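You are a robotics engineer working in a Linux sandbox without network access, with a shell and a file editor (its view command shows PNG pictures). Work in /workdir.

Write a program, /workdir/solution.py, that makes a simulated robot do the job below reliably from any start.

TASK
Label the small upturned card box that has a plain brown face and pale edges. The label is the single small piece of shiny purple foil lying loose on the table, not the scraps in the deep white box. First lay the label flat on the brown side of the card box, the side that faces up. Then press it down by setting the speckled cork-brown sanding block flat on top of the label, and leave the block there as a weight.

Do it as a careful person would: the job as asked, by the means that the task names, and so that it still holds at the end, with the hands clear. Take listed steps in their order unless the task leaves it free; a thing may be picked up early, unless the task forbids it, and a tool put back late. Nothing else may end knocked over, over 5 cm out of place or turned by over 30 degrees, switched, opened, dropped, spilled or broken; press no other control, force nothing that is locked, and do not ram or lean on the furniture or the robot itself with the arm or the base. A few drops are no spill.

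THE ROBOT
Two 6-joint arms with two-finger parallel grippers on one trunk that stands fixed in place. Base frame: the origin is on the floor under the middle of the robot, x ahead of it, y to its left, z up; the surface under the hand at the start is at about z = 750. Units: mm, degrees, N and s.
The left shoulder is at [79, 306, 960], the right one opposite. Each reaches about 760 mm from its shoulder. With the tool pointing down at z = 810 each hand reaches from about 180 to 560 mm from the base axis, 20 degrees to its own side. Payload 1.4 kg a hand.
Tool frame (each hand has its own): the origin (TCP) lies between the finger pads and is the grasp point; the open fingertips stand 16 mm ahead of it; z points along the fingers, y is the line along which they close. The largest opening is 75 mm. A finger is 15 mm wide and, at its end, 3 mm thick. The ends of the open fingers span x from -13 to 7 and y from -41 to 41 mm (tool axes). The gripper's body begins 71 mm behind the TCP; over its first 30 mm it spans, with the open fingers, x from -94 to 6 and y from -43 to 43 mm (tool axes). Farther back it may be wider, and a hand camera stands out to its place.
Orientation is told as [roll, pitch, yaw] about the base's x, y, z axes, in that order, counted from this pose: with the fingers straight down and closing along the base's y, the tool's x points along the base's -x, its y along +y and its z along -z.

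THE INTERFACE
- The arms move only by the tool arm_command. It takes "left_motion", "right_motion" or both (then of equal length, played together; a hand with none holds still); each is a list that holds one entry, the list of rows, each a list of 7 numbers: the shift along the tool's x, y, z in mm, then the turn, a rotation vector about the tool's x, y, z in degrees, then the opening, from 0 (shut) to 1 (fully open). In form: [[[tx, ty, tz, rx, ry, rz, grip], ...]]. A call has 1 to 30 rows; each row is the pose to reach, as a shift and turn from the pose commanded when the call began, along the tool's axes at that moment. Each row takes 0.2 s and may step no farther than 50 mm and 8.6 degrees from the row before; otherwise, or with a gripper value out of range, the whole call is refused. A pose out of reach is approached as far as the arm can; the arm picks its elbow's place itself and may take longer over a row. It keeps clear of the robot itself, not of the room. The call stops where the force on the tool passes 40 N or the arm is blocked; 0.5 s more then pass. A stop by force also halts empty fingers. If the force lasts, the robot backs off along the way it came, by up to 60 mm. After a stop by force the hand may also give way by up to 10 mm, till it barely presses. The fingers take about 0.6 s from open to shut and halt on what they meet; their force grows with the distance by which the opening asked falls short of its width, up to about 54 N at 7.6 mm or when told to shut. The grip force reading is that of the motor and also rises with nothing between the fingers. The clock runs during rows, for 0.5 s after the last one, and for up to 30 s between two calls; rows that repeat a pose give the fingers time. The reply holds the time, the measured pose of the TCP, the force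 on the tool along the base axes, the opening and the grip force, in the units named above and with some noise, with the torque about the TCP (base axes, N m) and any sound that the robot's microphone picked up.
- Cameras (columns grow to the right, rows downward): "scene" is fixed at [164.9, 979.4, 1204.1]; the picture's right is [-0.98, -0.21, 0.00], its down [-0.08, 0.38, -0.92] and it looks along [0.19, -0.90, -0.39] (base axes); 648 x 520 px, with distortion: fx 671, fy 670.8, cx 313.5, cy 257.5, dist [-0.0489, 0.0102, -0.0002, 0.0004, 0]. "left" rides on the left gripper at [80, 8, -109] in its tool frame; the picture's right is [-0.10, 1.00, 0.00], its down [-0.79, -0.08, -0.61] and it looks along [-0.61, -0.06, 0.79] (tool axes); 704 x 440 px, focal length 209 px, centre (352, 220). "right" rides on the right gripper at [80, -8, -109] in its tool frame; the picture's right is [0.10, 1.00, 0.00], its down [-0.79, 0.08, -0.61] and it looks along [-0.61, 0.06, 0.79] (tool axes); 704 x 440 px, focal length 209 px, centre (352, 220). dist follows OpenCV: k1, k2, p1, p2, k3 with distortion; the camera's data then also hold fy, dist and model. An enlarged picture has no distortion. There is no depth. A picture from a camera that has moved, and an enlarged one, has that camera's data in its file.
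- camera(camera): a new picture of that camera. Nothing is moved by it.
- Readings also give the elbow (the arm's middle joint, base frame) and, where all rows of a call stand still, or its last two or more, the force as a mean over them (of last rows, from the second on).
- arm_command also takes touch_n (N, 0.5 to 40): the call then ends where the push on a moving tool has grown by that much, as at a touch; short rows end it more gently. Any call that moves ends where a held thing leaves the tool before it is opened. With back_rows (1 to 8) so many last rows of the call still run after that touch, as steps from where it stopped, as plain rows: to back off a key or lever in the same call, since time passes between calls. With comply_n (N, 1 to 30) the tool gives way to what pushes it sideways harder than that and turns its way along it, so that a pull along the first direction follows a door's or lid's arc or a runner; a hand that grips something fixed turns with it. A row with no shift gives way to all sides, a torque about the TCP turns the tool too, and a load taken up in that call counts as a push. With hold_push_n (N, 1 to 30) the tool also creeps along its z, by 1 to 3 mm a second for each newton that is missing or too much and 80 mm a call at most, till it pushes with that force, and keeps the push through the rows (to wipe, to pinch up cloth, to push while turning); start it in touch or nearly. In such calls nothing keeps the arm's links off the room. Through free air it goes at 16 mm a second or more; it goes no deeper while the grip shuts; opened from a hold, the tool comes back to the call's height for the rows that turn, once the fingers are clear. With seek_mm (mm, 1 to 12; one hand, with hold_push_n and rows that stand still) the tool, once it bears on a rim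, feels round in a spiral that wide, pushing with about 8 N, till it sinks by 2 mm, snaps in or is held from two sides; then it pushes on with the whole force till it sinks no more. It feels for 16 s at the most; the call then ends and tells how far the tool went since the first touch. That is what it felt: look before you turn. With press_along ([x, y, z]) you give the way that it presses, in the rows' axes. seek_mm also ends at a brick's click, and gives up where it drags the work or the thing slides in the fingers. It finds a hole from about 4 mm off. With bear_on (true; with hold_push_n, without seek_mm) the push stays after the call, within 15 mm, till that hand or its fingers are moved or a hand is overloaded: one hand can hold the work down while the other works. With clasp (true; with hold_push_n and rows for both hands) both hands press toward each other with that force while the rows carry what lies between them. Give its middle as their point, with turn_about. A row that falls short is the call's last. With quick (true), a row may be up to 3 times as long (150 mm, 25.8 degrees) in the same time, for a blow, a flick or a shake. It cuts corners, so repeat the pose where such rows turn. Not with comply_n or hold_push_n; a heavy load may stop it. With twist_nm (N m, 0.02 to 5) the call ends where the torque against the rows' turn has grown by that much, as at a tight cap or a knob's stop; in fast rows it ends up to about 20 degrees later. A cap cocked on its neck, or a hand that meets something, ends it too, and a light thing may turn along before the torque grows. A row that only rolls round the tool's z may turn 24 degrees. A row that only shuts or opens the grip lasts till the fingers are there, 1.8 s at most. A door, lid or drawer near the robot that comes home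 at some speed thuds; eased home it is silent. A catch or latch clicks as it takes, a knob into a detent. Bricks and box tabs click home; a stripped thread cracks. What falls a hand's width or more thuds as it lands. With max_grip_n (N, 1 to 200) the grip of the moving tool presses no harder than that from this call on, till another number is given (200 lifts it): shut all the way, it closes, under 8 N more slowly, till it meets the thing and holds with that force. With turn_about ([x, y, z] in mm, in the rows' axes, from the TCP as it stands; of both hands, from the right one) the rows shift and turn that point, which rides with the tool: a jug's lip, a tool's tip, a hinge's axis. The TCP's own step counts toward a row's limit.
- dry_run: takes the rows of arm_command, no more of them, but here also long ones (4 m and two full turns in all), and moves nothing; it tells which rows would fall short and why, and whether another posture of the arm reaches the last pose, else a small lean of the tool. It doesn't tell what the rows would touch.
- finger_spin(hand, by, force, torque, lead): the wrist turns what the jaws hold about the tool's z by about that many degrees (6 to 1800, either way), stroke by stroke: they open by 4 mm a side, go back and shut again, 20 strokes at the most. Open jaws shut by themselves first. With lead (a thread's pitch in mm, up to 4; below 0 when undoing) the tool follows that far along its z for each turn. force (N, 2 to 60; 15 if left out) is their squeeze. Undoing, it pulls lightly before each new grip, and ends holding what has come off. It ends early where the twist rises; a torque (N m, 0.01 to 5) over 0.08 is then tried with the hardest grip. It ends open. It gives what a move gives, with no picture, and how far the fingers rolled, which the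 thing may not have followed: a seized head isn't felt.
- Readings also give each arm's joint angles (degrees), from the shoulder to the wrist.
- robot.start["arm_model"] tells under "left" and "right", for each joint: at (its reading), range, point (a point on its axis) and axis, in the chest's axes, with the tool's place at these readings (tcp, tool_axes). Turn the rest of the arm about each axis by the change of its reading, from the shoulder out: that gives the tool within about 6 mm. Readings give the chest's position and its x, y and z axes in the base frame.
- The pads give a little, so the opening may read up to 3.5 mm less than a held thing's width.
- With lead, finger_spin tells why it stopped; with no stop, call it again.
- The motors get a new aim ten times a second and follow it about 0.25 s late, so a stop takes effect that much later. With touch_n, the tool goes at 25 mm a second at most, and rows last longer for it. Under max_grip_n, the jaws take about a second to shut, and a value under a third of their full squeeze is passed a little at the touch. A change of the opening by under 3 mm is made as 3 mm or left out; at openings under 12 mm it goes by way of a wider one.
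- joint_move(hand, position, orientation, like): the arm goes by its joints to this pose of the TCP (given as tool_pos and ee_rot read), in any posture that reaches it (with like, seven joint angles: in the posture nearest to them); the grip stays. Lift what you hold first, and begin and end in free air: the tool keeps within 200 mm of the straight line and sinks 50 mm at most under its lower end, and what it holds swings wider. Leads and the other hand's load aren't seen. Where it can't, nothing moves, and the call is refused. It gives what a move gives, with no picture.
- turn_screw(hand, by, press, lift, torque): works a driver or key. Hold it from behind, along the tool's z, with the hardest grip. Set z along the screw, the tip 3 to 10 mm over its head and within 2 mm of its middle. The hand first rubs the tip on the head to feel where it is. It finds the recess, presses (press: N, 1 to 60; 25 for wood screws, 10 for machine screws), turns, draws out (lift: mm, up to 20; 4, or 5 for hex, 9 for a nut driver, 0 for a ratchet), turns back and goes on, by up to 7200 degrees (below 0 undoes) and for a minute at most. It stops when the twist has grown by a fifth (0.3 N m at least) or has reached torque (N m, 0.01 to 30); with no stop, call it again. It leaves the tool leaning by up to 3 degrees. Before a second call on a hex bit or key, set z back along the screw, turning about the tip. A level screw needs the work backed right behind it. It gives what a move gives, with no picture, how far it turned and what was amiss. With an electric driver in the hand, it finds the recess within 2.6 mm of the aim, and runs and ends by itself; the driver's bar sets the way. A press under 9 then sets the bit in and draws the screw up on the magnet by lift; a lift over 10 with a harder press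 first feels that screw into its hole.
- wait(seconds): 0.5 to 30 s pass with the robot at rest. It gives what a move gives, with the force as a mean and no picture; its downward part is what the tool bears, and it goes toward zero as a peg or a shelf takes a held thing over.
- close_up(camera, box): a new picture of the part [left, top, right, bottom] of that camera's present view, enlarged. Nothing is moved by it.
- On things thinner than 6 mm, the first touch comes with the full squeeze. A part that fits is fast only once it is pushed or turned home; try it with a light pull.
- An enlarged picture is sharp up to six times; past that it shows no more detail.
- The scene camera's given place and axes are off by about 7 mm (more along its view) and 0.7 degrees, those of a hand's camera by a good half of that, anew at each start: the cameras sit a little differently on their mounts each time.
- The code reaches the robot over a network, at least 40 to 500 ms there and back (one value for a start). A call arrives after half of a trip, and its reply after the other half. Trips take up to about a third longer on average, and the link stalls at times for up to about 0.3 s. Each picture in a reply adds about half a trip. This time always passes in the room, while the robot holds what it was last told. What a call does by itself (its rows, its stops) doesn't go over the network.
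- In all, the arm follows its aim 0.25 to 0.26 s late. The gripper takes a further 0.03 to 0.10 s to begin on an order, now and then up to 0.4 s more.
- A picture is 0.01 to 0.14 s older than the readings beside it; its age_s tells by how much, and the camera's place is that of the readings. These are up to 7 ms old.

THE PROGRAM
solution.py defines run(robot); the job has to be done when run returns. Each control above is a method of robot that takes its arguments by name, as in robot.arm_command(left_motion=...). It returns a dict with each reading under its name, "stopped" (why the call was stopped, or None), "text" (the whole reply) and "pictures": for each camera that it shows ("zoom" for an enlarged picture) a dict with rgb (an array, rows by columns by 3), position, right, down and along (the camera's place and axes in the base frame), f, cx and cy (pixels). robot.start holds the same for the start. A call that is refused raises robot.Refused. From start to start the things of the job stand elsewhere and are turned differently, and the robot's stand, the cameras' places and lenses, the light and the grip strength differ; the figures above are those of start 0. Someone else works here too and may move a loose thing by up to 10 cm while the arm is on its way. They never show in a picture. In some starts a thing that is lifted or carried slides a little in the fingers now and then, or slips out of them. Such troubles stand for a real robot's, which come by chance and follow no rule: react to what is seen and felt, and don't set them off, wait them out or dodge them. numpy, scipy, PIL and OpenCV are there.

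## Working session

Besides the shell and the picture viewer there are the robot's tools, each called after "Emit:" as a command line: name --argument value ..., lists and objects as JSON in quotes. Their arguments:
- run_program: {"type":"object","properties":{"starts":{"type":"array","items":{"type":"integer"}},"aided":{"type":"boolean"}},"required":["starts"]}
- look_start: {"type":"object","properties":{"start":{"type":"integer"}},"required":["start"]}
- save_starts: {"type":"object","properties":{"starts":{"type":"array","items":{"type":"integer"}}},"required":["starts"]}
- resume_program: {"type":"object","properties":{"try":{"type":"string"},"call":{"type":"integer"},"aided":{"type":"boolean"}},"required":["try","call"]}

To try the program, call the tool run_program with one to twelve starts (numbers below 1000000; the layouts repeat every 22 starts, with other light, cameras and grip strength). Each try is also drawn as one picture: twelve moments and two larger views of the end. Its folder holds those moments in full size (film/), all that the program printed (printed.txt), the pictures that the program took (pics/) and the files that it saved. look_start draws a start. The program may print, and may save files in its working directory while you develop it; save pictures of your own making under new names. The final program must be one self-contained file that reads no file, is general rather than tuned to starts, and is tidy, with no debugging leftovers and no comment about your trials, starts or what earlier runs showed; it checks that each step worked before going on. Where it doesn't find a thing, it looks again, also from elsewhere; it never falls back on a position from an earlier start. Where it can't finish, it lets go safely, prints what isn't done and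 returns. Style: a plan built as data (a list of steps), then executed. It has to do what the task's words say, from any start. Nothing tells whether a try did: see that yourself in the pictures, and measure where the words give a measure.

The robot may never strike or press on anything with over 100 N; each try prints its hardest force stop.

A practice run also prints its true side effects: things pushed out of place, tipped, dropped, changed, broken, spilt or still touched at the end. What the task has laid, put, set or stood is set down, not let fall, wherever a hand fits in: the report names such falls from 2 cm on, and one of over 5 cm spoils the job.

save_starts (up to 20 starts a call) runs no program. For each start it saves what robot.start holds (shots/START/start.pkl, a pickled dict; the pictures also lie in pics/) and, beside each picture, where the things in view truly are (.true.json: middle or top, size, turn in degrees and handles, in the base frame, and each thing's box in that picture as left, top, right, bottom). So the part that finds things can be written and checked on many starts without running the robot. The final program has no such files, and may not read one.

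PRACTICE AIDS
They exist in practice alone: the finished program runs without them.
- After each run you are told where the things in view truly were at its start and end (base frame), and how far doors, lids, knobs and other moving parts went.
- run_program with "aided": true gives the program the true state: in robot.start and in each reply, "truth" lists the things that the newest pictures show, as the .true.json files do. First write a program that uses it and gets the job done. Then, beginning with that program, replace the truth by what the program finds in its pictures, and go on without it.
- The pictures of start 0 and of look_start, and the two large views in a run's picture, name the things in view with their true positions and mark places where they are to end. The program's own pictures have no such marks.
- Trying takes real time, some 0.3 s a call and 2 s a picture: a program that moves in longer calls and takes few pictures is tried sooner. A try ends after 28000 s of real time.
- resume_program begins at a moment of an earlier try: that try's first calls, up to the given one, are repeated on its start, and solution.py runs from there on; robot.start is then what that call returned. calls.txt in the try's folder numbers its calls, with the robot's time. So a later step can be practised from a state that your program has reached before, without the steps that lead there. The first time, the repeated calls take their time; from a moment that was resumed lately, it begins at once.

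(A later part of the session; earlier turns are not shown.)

```bash
cd /workdir && ls && wc -l src/*.py && cat src/d_job.py
```

```text
__pycache__
pics
runs
shots
solution.py
src
src_v1
start0
tools
view
  130 src/a_head.py
  278 src/b_arm.py
  327 src/c_vision.py
  427 src/d_job.py
 1162 total
# ---------------------------------------------------------------- handling

LIGHT, FIRM = 5.0, 10.0  # pushes, in N; under a firm one both fingertips bear even if the hand leans a little


def pinch_label(job, arm, hand):
    """Press both fingertips on the foil and draw them together, so that they hold it by a low ridge."""
    taken_up = max(0.0, 0.9 * LABEL.length - job.sheet.length)  # by a ridge that is there already
    spread = np.clip(28.0 - taken_up + 3.0 * job.missed_pinches, 16.0, 46.0)
    arm.grip(spread)
    arm.bear_down(hand, FIRM + 4.0 * min(job.missed_pinches, 2))
    arm.calibration.learn_height(arm.linkage.pose(arm.joints)[0][2], hand.z)
    arm.grip(*np.linspace(spread, 0.0, 7)[1:])
    job.label_smoothed = False
    job.missed_pinches = job.missed_pinches + 1 if arm.width < SHUT else 0
    if job.missed_pinches:
        arm.grip(spread)
        raise Setback("the fingertips slid over the label")


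def spread_label(arm, hand):
    """Press the ridge down and part the fingertips on it, so that they draw the foil flat again."""
    arm.bear_down(hand, LIGHT)
    arm.let_go(6.0, 12.0)
    arm.bear_down(hand, FIRM)
    arm.grip(18.0, 24.0, 30.0, 36.0)


def clasp_block(job, arm, hand):
    arm.move(above(hand), hand.yaw, arm.CREEP)
    if arm.position[2] > hand.z + 6:
        raise Setback("the fingers met something beside the sanding block")
    arm.grip(BLOCK.width + 6, BLOCK.width, BLOCK.width - 12)


def release_block(arm, hand):
    """Let go at the first light touch: a push on the block would squeeze the foil out from under it."""
    arm.touch_lightly(hand)
    arm.let_go(OPEN)


Grasp = namedtuple("Grasp", "hold hover half_width take release measure")

GRASPS = {
    LABEL: Grasp(Hold((0.0, 0.0), 90.0, 1.0), 20.0, 52.0, pinch_label, spread_label, label_hold),
    BLOCK: Grasp(Hold((4.0, 0.0), 0.0, 10.0), 34.0, 74.0, clasp_block, release_block, block_hold),
}
Way = namedtuple("Way", "cost yaw pitch")

PITCHES = np.arange(0.0, 25.0, 3.0)
EASY_PITCH = 12.0
HAND_MIDDLE, HAND_LENGTH = 37.0, 105.0  # the hand at the height of the box, ahead of tips that are on the table
PARKING = {"left": (260.0, 340.0, 975.0), "right": (260.0, -330.0, 975.0)}
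VANTAGE_POINTS = {"left": [(330.0, 230.0), (310.0, 420.0), (300.0, 60.0), (410.0, 300.0), (230.0, 250.0)],
                  "right": [(320.0, -80.0), (330.0, -240.0), (230.0, -120.0)]}
VANTAGE_Z = 950.0
FLAT = 0.86  # openness from which the label needs no more smoothing


class Job:
    """The two arms, what is known of the three things, and the moves that the steps are made of."""

    def __init__(self, robot):
        self.left, self.right = Arm(robot, "left"), Arm(robot, "right")
        self.places = {}
        self.origins = []  # places from which things were taken
        self.views = []
        self.parked = set()
        self.sheet = None  # the label as it was last seen lying
        self.label_smoothed, self.missed_pinches = False, 0
        for arm in (self.right, self.left):
            self.note(View(arm, robot.start["pictures"][arm.side]))

    # looking

    def note(self, view):
        """Take in what a picture shows; tell the places of the things in it that are not held."""
        arm, seen, known = view.arm, {}, self.places.get
        if arm.load is not None:
            self.check_load(view)
            view.hide(arm.load, held_place(arm.place, arm.hold))
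        held = (self.left.load, self.right.load)
        stacked = BLOCK not in held and known(BOX) and find_block_on(view, known(BOX), known(BLOCK))
        if stacked:
            view.hide(BLOCK, stacked)
        seen[BOX] = find_solid(view, BOX, known(BOX))
        if BLOCK not in held:
            seen[BLOCK] = stacked or find_solid(view, BLOCK, known(BLOCK))
        sheet = LABEL not in held and find_label(view, seen[BOX] or known(BOX), known(LABEL))
        if sheet:
            seen[LABEL], self.sheet = sheet.place, sheet
        elif stacked and self.is_on_box(LABEL):
            seen[LABEL] = foil_beside(view, stacked)
        seen = {thing: place for thing, place in seen.items() if place}
        for thing in filter(self.is_on_box, (LABEL, BLOCK)):
            self.places[thing] = carried(known(thing), known(BOX), seen.get(BOX, known(BOX)))
        self.places.update(seen)
        self.views = [*self.views[-3:], view]
        return seen

    def check_load(self, view):
        arm, thing = view.arm, view.arm.load
        hold = GRASPS[thing].measure(view)
        if hold is None:
            self.places[thing] = held_place(arm.place, arm.hold)._replace(z=TABLE_Z)  # the first place to look
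            arm.let_go(OPEN)
            raise Setback(f"the {thing.name} is not in the hand")
        arm.hold = hold

    def look(self, arm):
        return self.note(arm.look())

    def use(self, arm):
        """Get the other hand out of the way."""
        self.park(self.right if arm is self.left else self.left)
        self.parked.discard(arm)
        return arm

    def park(self, arm):
        if arm not in self.parked:
            x, y, z = PARKING[arm.side]
            arm.travel([*arm.position[:2], z], arm.yaw)
            arm.travel([x, y, z], 0.0, upright=True)
            self.parked.add(arm)

    def locate(self, thing):
        """The thing's last known place; if there is none, both hands search the table."""
        for arm in (self.left, self.right):
            for xy in VANTAGE_POINTS[arm.side]:
                if thing in self.places:
                    break
                self.use(arm).travel([*xy, VANTAGE_Z], arm.heading(np.array(xy)), upright=True)
                self.look(arm)
        if thing not in self.places:
            raise Setback(f"the {thing.name} is nowhere to be seen")
        return self.places[thing]

    def viewpoints(self, arm, thing, yaw):
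        """Where to hold the hand to see a thing, best first. A block in the hand hides what is right below it."""
        place = self.locate(thing)
        offsets = [(25.0, -110.0), (25.0, 110.0), (110.0, 0.0)] if arm.load is BLOCK else [(25.0, 0.0), (70.0, 0.0)]
        yaws = [arm.heading(place.xy)] if yaw is None else [yaw, arm.heading(place.xy)]
        z = max(TRAVEL_Z, place.z + thing.height + 70)
        points = [moved(Place(place.xy, yaw, z), offset) for yaw in yaws for offset in offsets]
        return [point for point in points if arm.reaches(above(point), point.yaw)] or points

    def inspect(self, arm, thing, yaw=None):
        """Measure a thing's place from near by. If it is not there, search for it and try again."""
        for _ in range(3):
            place = self.locate(thing)
            for point in self.viewpoints(arm, thing, yaw)[:2]:
                self.use(arm).travel(above(point), point.yaw, upright=True)
                seen = self.look(arm).get(thing)
                if seen:
                    break
            if seen is None:
                del self.places[thing]
            elif distance(seen.xy, place.xy) < 45:
                return seen
        raise Setback(f"the {thing.name} is not where it seemed to be")

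    # reaching

    def way_to(self, arm, thing, place, hold, pitches=PITCHES):
        """The yaw and pitch that suit the hand best for a thing at a place, or None if it cannot get there."""
        grasp, heading, box, ways = GRASPS[thing], arm.heading(place.xy), self.places.get(BOX), []
        first = hand_place(place, hold, heading).yaw
        for yaw in (first, first + 180):
            hand = hand_place(place, hold, yaw)
            body = rectangle(moved(hand, (HAND_MIDDLE, 0.0)), HAND_LENGTH, 2 * grasp.half_width)
            if box and place.z < BOX_TOP and gap(body[:, :2], rectangle(box, BOX.length, BOX.width)[:, :2]) < 0:
                continue
            for pitch in pitches:
                if all(arm.reaches(above(hand, height), yaw, pitch) for height in (grasp.hover, -10.0)):
                    ways.append(Way(pitch + abs(wrap(yaw - heading + 15)) / 100, yaw, pitch))
                    break
        return min(ways, default=None)

    def way_to_pick(self, arm, thing):
        return self.way_to(arm, thing, self.places[thing], GRASPS[thing].hold)

    def way_to_put(self, arm, place):
        way = self.way_to(arm, arm.load, place, arm.hold, [arm.pitch])
        if way is None:
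            raise Setback(f"the {arm.side} hand cannot bring the {arm.load.name} to {np.round(place.xy)}")
        return way

    def hover_over(self, arm, thing):
        """Bring the open hand to rest just over a thing, by sight; tell where the thing lies."""
        grasp, place = GRASPS[thing], self.inspect(arm, thing)
        way = self.way_to_pick(arm, thing)
        if way is None:
            raise Setback(f"the {arm.side} hand cannot get at the {thing.name}")
        hand = hand_place(place, grasp.hold, way.yaw)
        arm.pitch = way.pitch
        arm.travel(above(hand, grasp.hover), hand.yaw)
        for _ in range(4):
            arm.settle(above(hand, grasp.hover), hand.yaw, arm.CARRY)
            seen = self.look(arm).get(thing)
            if seen is None or distance(seen.xy, place.xy) > 25 or abs(wrap(seen.yaw - place.yaw, 180)) > 20:
                raise Setback(f"the {thing.name} has gone from under the hand")
            hand = hand_place(seen, grasp.hold, hand.yaw)
            if distance(hand.xy, arm.position[:2]) < 4.5 and abs(wrap(hand.yaw - arm.yaw)) < 4:
                return seen
        raise Setback(f"the hand does not come to rest over the {thing.name}")

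    def pick(self, arm, thing):
        """Take a thing from where it lies, lift it and see that it is held."""
        grasp, place = GRASPS[thing], self.hover_over(arm, thing)
        grasp.take(self, arm, hand_place(place, grasp.hold, arm.yaw))
        arm.load, arm.hold = thing, grasp.hold._replace(below=arm.position[2] - place.z)
        self.origins.append(self.places.pop(thing))
        arm.move(above(arm.place, 20.0), pace=arm.CREEP)
        arm.rise()
        self.look(arm)

    def put(self, arm, place, yaw):
        """Lower the held thing until it rests at a place, let go and lift the hand away."""
        thing, hand, before = arm.load, hand_place(place, arm.hold, yaw), dict(self.places)
        if distance(arm.position[:2], hand.xy) > 60:
            arm.travel(above(hand), hand.yaw)
        arm.settle(above(hand, 30.0), hand.yaw)
        for other, seen in self.look(arm).items():
            if other is BOX and place.z == BOX_TOP and distance(seen.xy, before[BOX].xy) > 12:
                raise Setback("the card box has been moved")
        GRASPS[thing].release(arm, hand_place(place, arm.hold, yaw))
        self.places[thing] = place
        self.withdraw(arm, thing)

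    def stroke_label(self, arm, edge, *openings):
        """Press the fingertips on the label, slide it to the middle of the box and part them to these openings."""
        label = self.hover_over(arm, LABEL)
        hand = moved(hand_place(label, GRASPS[LABEL].hold, arm.yaw), (edge, 0.0))
        arm.grip(14.0)
        arm.bear_down(hand, LIGHT)
        arm.bear_down(hand._replace(xy=hand.xy + self.places[BOX].xy - label.xy), FIRM)
        if openings:
            arm.grip(*openings)
        self.places[LABEL] = label._replace(xy=self.places[BOX].xy)
        self.withdraw(arm, LABEL)
        self.inspect(arm, LABEL, hand.yaw)

    def withdraw(self, arm, thing):
        arm.move(above(arm.place, thing.height + 8), pace=arm.CREEP)
        arm.rise()
        arm.grip(OPEN)

    def free_place(self, arm, reachers):
        """A place for the held thing on bare cloth, well on the table, that these arms reach."""
        thing, cell = arm.load, 5.0
        grid = table_grid(cell)
        bare = np.any([view.sample(view.cloth & ~view.hidden, grid, TABLE_Z) > 0.5 for view in self.views], axis=0)
        room = cell * cv2.distanceTransform(grown(shrunk(grown(bare, 1), 2), 1).astype(np.uint8), cv2.DIST_L2, 5)
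        known = np.array([place.xy for place in (*self.origins, *self.places.values())])
        on_table = (grid[..., 0] > known[:, 0].min()) & (grid[..., 1] > known[:, 1].min()) \
            & (grid[..., 1] < known[:, 1].max() + 1)
        far = np.max([np.linalg.norm(grid - other.linkage.foot, axis=-1) for other in reachers], axis=0)
        merit = np.where(on_table & (room > thing.length / 2 + 10),
                         np.minimum(room, 90.0) - 0.5 * np.maximum(far - 440, 0), -np.inf)
        for _ in range(12):
            index = np.unravel_index(merit.argmax(), merit.shape)
            if merit[index] == -np.inf:
                break
            yaw = np.mean([other.heading(grid[index]) for other in reachers])
            place = Place(grid[index], yaw + arm.hold.turn, TABLE_Z)
            if self.way_to(arm, thing, place, arm.hold, [arm.pitch]) and all(
                    self.way_to(other, thing, place, GRASPS[thing].hold, [0.0, EASY_PITCH])
                    for other in reachers if other is not arm):
                return place
            merit[np.linalg.norm(grid - grid[index], axis=-1) < 20] = -np.inf
        raise Setback(f"there is no free place on the table for the {thing.name}")

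    def put_aside(self, arm, reachers):
        """Set what a hand holds on the table."""
        if arm.load is not None:
            self.use(arm).rise()
            self.look(arm)
            place = self.free_place(arm, reachers)
            self.put(arm, place, self.way_to_put(arm, place).yaw)

    def regain(self, arm):
        """After a setback: lift the hand and see what it still holds."""
        if arm.load is not None:
            self.check_load(arm.look())
        arm.rise()
        if arm.load is None and arm.opening < OPEN:
            arm.grip(OPEN)

    # what has been achieved

    def is_on_box(self, thing):
        return BOX in self.places and thing in self.places and self.places[thing].z == BOX_TOP

    def box_is_free(self):
        return BOX in self.places and not self.is_on_box(BLOCK)

    def is_at_hand(self, thing):
        """Whether both hands are free and the left one is well placed to take the thing."""
        if thing not in self.places or self.left.load or self.right.load:
            return False
        left, right = (self.way_to_pick(arm, thing) for arm in (self.left, self.right))
        return bool(left) and left.pitch <= max(EASY_PITCH, right.pitch if right else np.inf)

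    def label_is_laid(self):
        return self.is_on_box(LABEL) and self.label_smoothed and lies_on(self.places[BOX], self.places[LABEL].xy, 26.0)

    def block_is_set(self):
        """Whether the block stands well within the box's rim and covers the label."""
        if not (self.label_is_laid() and self.is_on_box(BLOCK)):
            return False
        box, block, label = (self.places[thing] for thing in (BOX, BLOCK, LABEL))
        return lies_on(box, block.xy, 20.0) and bool((np.abs(offset_in(block, label.xy)) < [20.0, 12.0]).all())


# ---------------------------------------------------------------- the steps

def find_box(job):
    job.inspect(job.left, BOX)


def free_box(job):
    """A block that has come to stand amiss on the box is lifted off again."""
    if job.is_on_box(BLOCK):
        job.pick(job.left, BLOCK)


def bring_near(job, thing):
    """If a thing lies too far off for the left hand, the right one sets it down between the two."""
    job.put_aside(job.left, [job.left])
    if job.right.load is None:
        xy = job.locate(thing).xy
        job.inspect(min(job.left, job.right, key=lambda arm: distance(arm.linkage.foot, xy)), thing)
        if job.is_at_hand(thing):
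            return
        job.pick(job.right, thing)
    job.put_aside(job.right, [job.left, job.right])
    job.inspect(job.right, thing)


def pick_up(job, thing):
    job.pick(job.left, thing)


def lay_label(job):
    arm = job.left
    yaw = job.way_to_put(arm, job.locate(BOX)._replace(z=BOX_TOP)).yaw
    box = job.inspect(arm, BOX, yaw)
    job.put(arm, box._replace(z=BOX_TOP), yaw)
    job.inspect(arm, LABEL, yaw)


def smooth_label(job):
    """Draw out what is left of the ridge at either edge of the label, and leave it in the middle of the box."""
    job.put_aside(job.left, [job.left])
    for edge in (13.0, -13.0, 13.0, -13.0):
        if job.sheet.openness < FLAT:
            job.stroke_label(job.left, edge, 20.0, 26.0, 32.0, 38.0)
    if distance(job.places[LABEL].xy, job.places[BOX].xy) > 14:
        job.stroke_label(job.left, 0.0)
    job.label_smoothed = True


def weigh_down(job):
    arm = job.left
    yaw = job.way_to_put(arm, job.places[LABEL]).yaw
    label = job.inspect(arm, LABEL, yaw)
    if not job.label_is_laid():
        raise Setback("the label no longer lies in the middle of the box")
    job.put(arm, label, yaw)
    job.inspect(arm, BLOCK, yaw)


def clear_hands(job):
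    job.park(job.left)
    job.park(job.right)


Step = namedtuple("Step", "name action arguments achieved")

PLAN = [
    Step("find the card box", find_box, (), lambda job: BOX in job.places),
    Step("have its brown face free", free_box, (), Job.box_is_free),
    Step("bring the label within reach", bring_near, (LABEL,),
         lambda job: job.box_is_free() and job.is_at_hand(LABEL)),
    Step("pick up the label", pick_up, (LABEL,), lambda job: job.left.load is LABEL),
    Step("lay the label on the box", lay_label, (), lambda job: job.box_is_free() and job.is_on_box(LABEL)),
    Step("smooth the label out", smooth_label, (), lambda job: job.box_is_free() and job.label_is_laid()),
    Step("bring the block within reach", bring_near, (BLOCK,),
         lambda job: job.box_is_free() and job.label_is_laid() and job.is_at_hand(BLOCK)),
    Step("pick up the block", pick_up, (BLOCK,), lambda job: job.label_is_laid() and job.left.load is BLOCK),
    Step("set the block on the label", weigh_down, (), Job.block_is_set),
    Step("take the hands clear", clear_hands, (), lambda job: job.block_is_set() and len(job.parked) == 2),
]
MOST_SETBACKS = 9


def succeeds(robot, name, action, *arguments):
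    try:
        action(*arguments)
        return True
    except (Setback, robot.Refused) as trouble:
        print(f"{name}: {trouble}")
        return False


def carry_out(step, job):
    step.action(job, *step.arguments)
    if not step.achieved(job):
        raise Setback("the check afterwards failed")


def run(robot):
    job, index, setbacks = Job(robot), 0, 0
    arms = (job.left, job.right)
    while index < len(PLAN) and setbacks <= MOST_SETBACKS:
        if not succeeds(robot, PLAN[index].name, carry_out, PLAN[index], job):
            setbacks += 1
            for arm in arms:
                succeeds(robot, "recover", job.regain, arm)
        index = max((i + 1 for i, step in enumerate(PLAN) if step.achieved(job)), default=0)
    if index == len(PLAN):
        print("Done: the label lies on the box, under the sanding block.")
        return
    for arm in arms:
        succeeds(robot, "put down what is held", job.put_aside, arm, [arm])
        succeeds(robot, "take the hand clear", job.park, arm)
    print("Not done:", "; ".join(step.name for step in PLAN[index:]))
```

```bash
cd /workdir && cat src/a_head.py src/b_arm.py
```

```text
"""Label the upturned card box with the purple foil and weigh the label down with the sanding block.

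The left hand does the job. The right hand only brings a thing nearer if the left cannot reach it.
Lengths are in mm and angles in degrees, in the base frame unless said otherwise.
"""
from collections import namedtuple

import cv2
import numpy as np
from scipy.spatial.transform import Rotation

Thing = namedtuple("Thing", "name length width height")
Place = namedtuple("Place", "xy yaw z")  # middle, direction of the long side, height of what it lies on
Hold = namedtuple("Hold", "offset turn below")  # a thing's place as seen from the fingertips that hold it

BOX = Thing("card box", 120.0, 92.0, 69.0)
BLOCK = Thing("sanding block", 110.0, 62.0, 30.0)
LABEL = Thing("label", 68.0, 48.0, 6.0)
PALE_EDGE = 2.0  # width of the rim round the box's brown face

TABLE_Z = 750.0
BOX_TOP = TABLE_Z + BOX.height
TRAVEL_Z = BOX_TOP + 45.0
WORK_AREA = np.array([[130.0, -420.0], [670.0, 660.0]])

OPEN, SHUT = 75.0, 0.4  # openings; with the foil between them the fingers stay wider than SHUT
TIP_AHEAD = 16.0  # from the TCP to the ends of the fingers


class Setback(Exception):
    """A step did not have the effect that it should have had."""


# ---------------------------------------------------------------- geometry

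def rotation(vector):
    return Rotation.from_rotvec(vector, degrees=True).as_matrix()


def rotation_vector(matrix):
    return Rotation.from_matrix(matrix).as_rotvec(degrees=True)


def spin(angle):
    return rotation([0.0, 0.0, angle])


def pointing_down(yaw, pitch=0.0):
    """Tool axes. The camera looks along `yaw`; a pitch swings the fingers that way, about their closing line."""
    return spin(yaw) @ rotation([0.0, -pitch, 0.0]) @ np.diag([-1.0, 1.0, -1.0])


def axes_of(picture):
    return Rotation.from_matrix(np.column_stack([picture[key] for key in ("right", "down", "along")])).as_matrix()


def direction(angle):
    return np.array([np.cos(np.radians(angle)), np.sin(np.radians(angle))])


def bearing(vector):
    return np.degrees(np.arctan2(vector[1], vector[0]))


def wrap(angle, period=360.0):
    return (angle + period / 2) % period - period / 2


def distance(a, b):
    return float(np.linalg.norm(np.subtract(a, b)))


def rectangle(place, length, width, height=0.0):
    """Corners of a level rectangle that lies `height` above a place."""
    along, across = direction(place.yaw) * length / 2, direction(place.yaw + 90) * width / 2
    return np.array([[*(place.xy + i * along + j * across), place.z + height]
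                     for i, j in ((1, 1), (-1, 1), (-1, -1), (1, -1))])


def cuboid(thing, place):
    return np.vstack([rectangle(place, thing.length, thing.width, h) for h in (thing.height, 0.0)])


def offset_in(place, xy):
    """Points as seen from a place: along and across its long side."""
    return (np.asarray(xy) - place.xy) @ spin(place.yaw)[:2, :2]


def moved(place, offset, turn=0.0):
    """The place that lies at this offset from another, in the other's own axes."""
    return Place(place.xy + spin(place.yaw)[:2, :2] @ offset, place.yaw + turn, place.z)


def carried(place, before, after):
    """Where a thing is once the rectangle on which it lies has gone from one place to another."""
    after = Place(after.xy, before.yaw + wrap(after.yaw - before.yaw, 180), place.z)
    return moved(after, offset_in(before, place.xy), place.yaw - before.yaw)


def held_place(hand, hold):
    return moved(hand, hold.offset, hold.turn)._replace(z=hand.z - hold.below)


def hand_place(place, hold, near_yaw):
    """Where the fingertips are when they hold a thing at this place; of the two yaws, the nearer one."""
    yaw = near_yaw + wrap(place.yaw - hold.turn - near_yaw, 180)
    return moved(Place(place.xy, yaw, place.z + hold.below), np.negative(hold.offset))


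def above(place, height=0.0):
    return np.array([*place.xy, place.z + height])


def hull(points):
    return points[cv2.convexHull(points.astype(np.float32), returnPoints=False)[:, 0]]


def beyond(polygon, points):
    """Signed distance of each point from each side of a convex polygon, positive outside."""
    sides = np.roll(polygon, -1, axis=0) - polygon
    normals = sides[:, ::-1] * [1, -1] / np.linalg.norm(sides, axis=1)[:, None]
    normals *= np.sign(((polygon - polygon.mean(axis=0)) * normals).sum(axis=1))[:, None]
    return points @ normals.T - (polygon * normals).sum(axis=1)


def gap(one, other):
    """Room between two convex polygons; negative where they overlap."""
    return max(beyond(one, other).min(axis=0).max(), beyond(other, one).min(axis=0).max())


# ---------------------------------------------------------------- arms

class Linkage:
    """Forward and inverse kinematics of one arm, up to the point between its fingertips."""

    MARGIN = np.array([3.0, 3.0, 18.0, 2.0, 3.0, 4.0])  # kept from each joint's ends

    def __init__(self, model, chest):
        self.used = [i for i, (low, high) in enumerate(model["range"]) if high > low]
        self.home = np.array(model["at"])[self.used]
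        self.range = np.array(model["range"])[self.used]
        self.points = np.array(model["point"])[self.used] + chest
        axes = np.array(model["axis"])[self.used]
        self.axes = axes / np.linalg.norm(axes, axis=1)[:, None]
        self.tool = Rotation.from_matrix(np.transpose(model["tool_axes"])).as_matrix()
        self.tip = np.array(model["tcp"]) + chest + TIP_AHEAD * self.tool[:, 2]
        self.foot = self.points[0, :2]

    def _chain(self, joints):
        turn, shift, axes, points = np.eye(3), np.zeros(3), [], []
        for axis, point, own in zip(self.axes, self.points, rotation(self.axes * (joints - self.home)[:, None])):
            axes.append(turn @ axis)
            points.append(turn @ point + shift)
            turn, shift = turn @ own, shift + turn @ (point - own @ point)
        return turn @ self.tip + shift, turn @ self.tool, np.array(axes), np.array(points)

    def pose(self, joints):
        return self._chain(joints)[:2]

    def heading(self, joints):
        """Bearing of the upright plane in which the arm bends."""
        return joints[0] * self.axes[0, 2]

    def solve(self, position, axes, seed):
        """Joint angles for a pose, or None if the arm has none."""
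        joints = np.array(seed, float)
        for _ in range(40):
            at, facing, joint_axes, points = self._chain(joints)
            error = np.r_[position - at, rotation_vector(axes @ facing.T)]
            if np.abs(error).max() < 1e-3:
                return wrap(joints)
            jacobian = np.vstack([np.radians(np.cross(joint_axes, at - points)).T, joint_axes.T])
            step = np.linalg.lstsq(jacobian, error, rcond=None)[0]
            joints += step * min(1.0, 25.0 / np.abs(step).max())
        return None

    def allows(self, joints):
        return joints is not None and bool(
            (joints > self.range[:, 0] + self.MARGIN).all() and (joints < self.range[:, 1] - self.MARGIN).all())


class Calibration:
    """How a hand and its camera truly lie against the readings, learnt from the hand's own pictures."""

    DRIFT = np.diag([0.3, 0.3, 1.2]) ** 2  # change of the bias from one picture to the next

    def __init__(self, picture, position, axes):
        self.bias = np.zeros(3)  # lean about the arm's heading, lean across it, height
        self.spread = np.diag([3.0, 3.5, 5.0]) ** 2
        self.twist, self.twist_spread = 0.0, 4.0 ** 2  # turn about the vertical
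        self.sightings = {}
        self.nominal_mount = axes.T @ (picture["position"] - position)
        self.mount_shifts = []
        self.camera_axes = axes.T @ axes_of(picture)

    @property
    def mount(self):
        return self.nominal_mount + (np.median(self.mount_shifts, axis=0) if self.mount_shifts else 0.0)

    def error(self, heading, bias=None):
        """Shift, and turn about the fingertips, that lead from a read pose to the true one."""
        bias = self.bias if bias is None else bias
        return np.array([0.0, 0.0, bias[2]]), spin(self.twist) @ rotation(spin(heading) @ [bias[0], bias[1], 0.0])

    def learn_height(self, read_z, true_z):
        gain = self.spread[:, 2] / (self.spread[2, 2] + self.DRIFT[2, 2])
        self.bias = self.bias + gain * (true_z - read_z - self.bias[2])
        self.spread = self.spread - np.outer(gain, self.spread[2])
        self.bias[2] = true_z - read_z

    def learn_twist(self, thing, hand_xy, place):
        """A thing that stays put must seem to move against the hand; any angle between the two is the twist."""
        seen = spin(-self.twist)[:2, :2] @ (place.xy - hand_xy)
        now = hand_xy, seen, place.yaw - self.twist
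        before = self.sightings.setdefault(thing, now)
        moved, seemed = hand_xy - before[0], before[1] - seen
        span = np.linalg.norm(moved)
        if span < 50 and abs(np.linalg.norm(seemed) - span) < 8:
            return
        self.sightings[thing] = now
        if abs(np.linalg.norm(seemed) - span) < 5 + 0.04 * span and abs(wrap(now[2] - before[2], 180)) < 3:
            noise = np.degrees(4.0 / span) ** 2 + 1.0
            surprise = wrap(bearing(moved) - bearing(seemed) - self.twist)
            if surprise ** 2 < 9 * (self.twist_spread + noise):
                gain = self.twist_spread / (self.twist_spread + noise)
                self.twist += gain * surprise
                self.twist_spread *= 1 - gain


class Arm:
    """One arm with its fingers pointing down. Its poses are the calibrated ones of the point between the tips."""

    FAST, CARRY, SLOW, CREEP = 36.0, 22.0, 10.0, 5.0  # largest step of a row
    NEAREST = 205.0  # least x of the fingertips
    FRICTION = np.array([0.2, 0.7, 0.42, 0.32, 0.15, 0.32])  # how far a joint trails its aim
    SAG = np.array([0.0, -0.1, 0.1, -0.1, 0.0, -0.05])

    def __init__(self, robot, side):
        self.robot, self.side = robot, side
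        self.linkage = Linkage(robot.start["arm_model"][side], np.array(robot.start["chest position"]))
        self._take(robot.start)
        self.aim = self.joints.copy()
        self.opening, self.pitch = OPEN, 0.0
        self.load, self.hold = None, None
        self.white = None
        self.calibration = Calibration(robot.start["pictures"][side], *self.linkage.pose(self.joints))

    def _read(self, position, axes, coarse):
        fine = self.linkage.solve(position, axes, coarse)
        self.joints = coarse if fine is None else fine

    def _take(self, reply):
        axes = Rotation.from_euler("xyz", reply[f"{self.side}_ee_rot"], degrees=True).as_matrix() @ pointing_down(0)
        self._read(reply[f"{self.side}_tool_pos"] + TIP_AHEAD * axes[:, 2], axes,
                   np.array(reply[f"{self.side}_joint angles"])[self.linkage.used])
        self.width = reply[f"{self.side}_grip_width"]

    def pose(self, joints=None, bias=None):
        joints = self.joints if joints is None else joints
        position, axes = self.linkage.pose(joints)
        shift, turn = self.calibration.error(self.linkage.heading(joints), bias)
        return position + shift, turn @ axes

    @property
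    def position(self):
        return self.pose()[0]

    @property
    def yaw(self):
        position, axes = self.pose()
        return self._unwound(position, bearing(axes[:, 1]) - 90)

    @property
    def place(self):
        return Place(self.position[:2], self.yaw, self.position[2])

    @property
    def travel_z(self):
        """Height at which the hand and its load pass over the box and what lies on it."""
        return TRAVEL_Z + (0.0 if self.load is None else self.hold.below)

    def heading(self, position):
        return bearing(position[:2] - self.linkage.foot)

    def _unwound(self, position, yaw):
        """The yaw as the wrist reaches it, counted on from the arm's heading."""
        return self.heading(position) + wrap(yaw - self.heading(position))

    def _solve(self, position, axes, seed):
        for _ in range(2):
            if seed is not None:
                shift, turn = self.calibration.error(self.linkage.heading(seed))
                seed = self.linkage.solve(position - shift, turn.T @ axes, seed)
        return seed

    def reaches(self, position, yaw, pitch=None):
        """Whether the arm has this pose, with the hand and its camera clear of the robot's own stand."""
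        ahead, aside = direction(yaw)
        if position[0] < self.NEAREST + 25 * abs(aside) + 70 * max(0.0, -ahead):
            return False
        axes = pointing_down(yaw, self.pitch if pitch is None else pitch)
        return self.linkage.allows(self._solve(np.array(position, float), axes, self.linkage.home))

    def within_reach(self, position, yaw):
        """The position, drawn toward the middle of the arm's range as far as it has to be."""
        inward = np.r_[direction(bearing(self.linkage.foot + [300.0, 0.0] - position[:2])), 0.0]
        for back in np.arange(0.0, 300.0, 10.0):
            if self.reaches(position + back * inward, yaw):
                return position + back * inward
        raise Setback(f"the {self.side} arm cannot get near {np.round(position)}")

    def _play(self, aims, openings):
        """Send joint aims as rows of tool poses."""
        for first in range(0, len(aims), 30):
            position, axes = self.linkage.pose(self.aim)
            rows = []
            for aim, opening in zip(aims[first:first + 30], openings[first:first + 30]):
                to, facing = self.linkage.pose(aim)
                shift = to - position - TIP_AHEAD * (facing - axes)[:, 2]
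                rows.append(np.r_[axes.T @ shift, rotation_vector(axes.T @ facing), opening / OPEN].tolist())
            reply = self.robot.arm_command(**{f"{self.side}_motion": [rows]})
            self._take(reply)
            self.aim, self.opening = aim, opening
            trouble = reply["stopped"] or next((key for key in reply if "out of reach" in key), None)
            if trouble:
                self.aim = self.joints.copy()
                raise Setback(f"the {self.side} arm was stopped: {trouble}")

    def move(self, position, yaw=None, pace=FAST):
        """Go in a straight line, leading each joint by as much as its friction makes it trail."""
        goal, (start, axes), start_yaw = np.array(position, float), self.pose(), self.yaw
        turn = 0.0 if yaw is None else self._unwound(goal, yaw) - start_yaw
        lean = rotation_vector(axes @ pointing_down(start_yaw, self.pitch).T)
        swing = abs(turn) + np.linalg.norm(lean)
        count = int(np.ceil(1.5 * max(distance(start, goal) / pace, swing / min(6.5, pace / 4), 1.0)))
        lead = np.clip(self.aim - self.joints - self.SAG, -1.6 * self.FRICTION, 1.6 * self.FRICTION)
        joints, anchor, aims = self.joints, self.joints, []
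        for share in np.linspace(0, 1, count + 1)[1:]:
            share = share * share * (3 - 2 * share)
            facing = rotation((1 - share) * lean) @ pointing_down(start_yaw + share * turn, self.pitch)
            joints = self._solve(start + share * (goal - start), facing, joints)
            if joints is None:
                raise Setback(f"the {self.side} arm cannot reach {np.round(goal)}")
            way = np.sign(joints - anchor) * (np.abs(joints - anchor) > 0.06)
            lead = np.where(way != 0, way * np.maximum(self.FRICTION, way * lead * (count < 5)), lead)
            anchor = np.where(way != 0, joints, anchor)
            aims.append(joints + self.SAG + lead)
        self._play(aims + aims[-1:], [self.opening] * (count + 1))

    def rise(self):
        here = self.place
        if here.z < self.travel_z - 6:
            self.move(self.within_reach([*here.xy, self.travel_z], here.yaw), pace=self.CARRY)

    def travel(self, position, yaw, upright=False):
        """Rise, then go as near as the arm can to a position at the height of travel or over it."""
        self.rise()
        if upright and self.load is None:
            self.pitch = 0.0
        goal = self.within_reach([*position[:2], max(position[2], self.travel_z)], yaw)
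        self.move(goal, yaw, self.FAST if self.load is None else self.CARRY)

    def settle(self, position, yaw, pace=SLOW):
        """Move, then correct if the readings are well off."""
        self.move(position, yaw, pace)
        for _ in range(2):
            if distance(self.position, position) > 4:
                self.move(position, yaw, self.SLOW)

    def touch_lightly(self, hand, search=14.0, step=1.5):
        """Sink at a place in small steps until the tips no longer keep up, which has to be near its height."""
        self.move(above(hand, search), hand.yaw, self.CREEP)
        lead, lags = self.aim - self.joints, [0.0]
        position, axes = self.pose()
        for depth in np.arange(step, 2 * search, step):
            joints = self._solve(position - [0.0, 0.0, depth], axes, self.joints)
            self._play([joints + lead], [self.opening])
            lags.append(self.position[2] - (position[2] - depth))
            if lags[-1] - min(lags[-3:]) > 1.2 * step:
                return
        raise Setback(f"the {self.side} hand did not touch down at the height of {hand.z:.0f}")

    def bear_down(self, hand, press, search=12.0):
        """Sink at a place until the tips stay `press` mm above their aim, which makes about as many newtons."""
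        for depth in np.arange(press, press + search, 2.5):
            self.move(above(hand, -depth), hand.yaw, self.CREEP)
            if self.position[2] > hand.z + search:
                break
            if self.position[2] - (hand.z - depth) > press:
                return
        raise Setback(f"the {self.side} hand did not come to bear at the height of {hand.z:.0f}")

    def grip(self, *openings):
        """Take the fingers through these openings, one after the other."""
        self._play([self.aim] * (len(openings) + 1), [*openings, openings[-1]])

    def let_go(self, *openings):
        self.load, self.hold = None, None
        self.grip(*openings)

    def look(self):
        """A picture of the hand's camera, whose place also tells where the arm has come to rest."""
        picture = self.robot.camera(camera=self.side)["pictures"][self.side]
        axes = axes_of(picture) @ self.calibration.camera_axes.T
        self._read(picture["position"] - axes @ self.calibration.nominal_mount, axes, self.joints)
        return View(self, picture)
```

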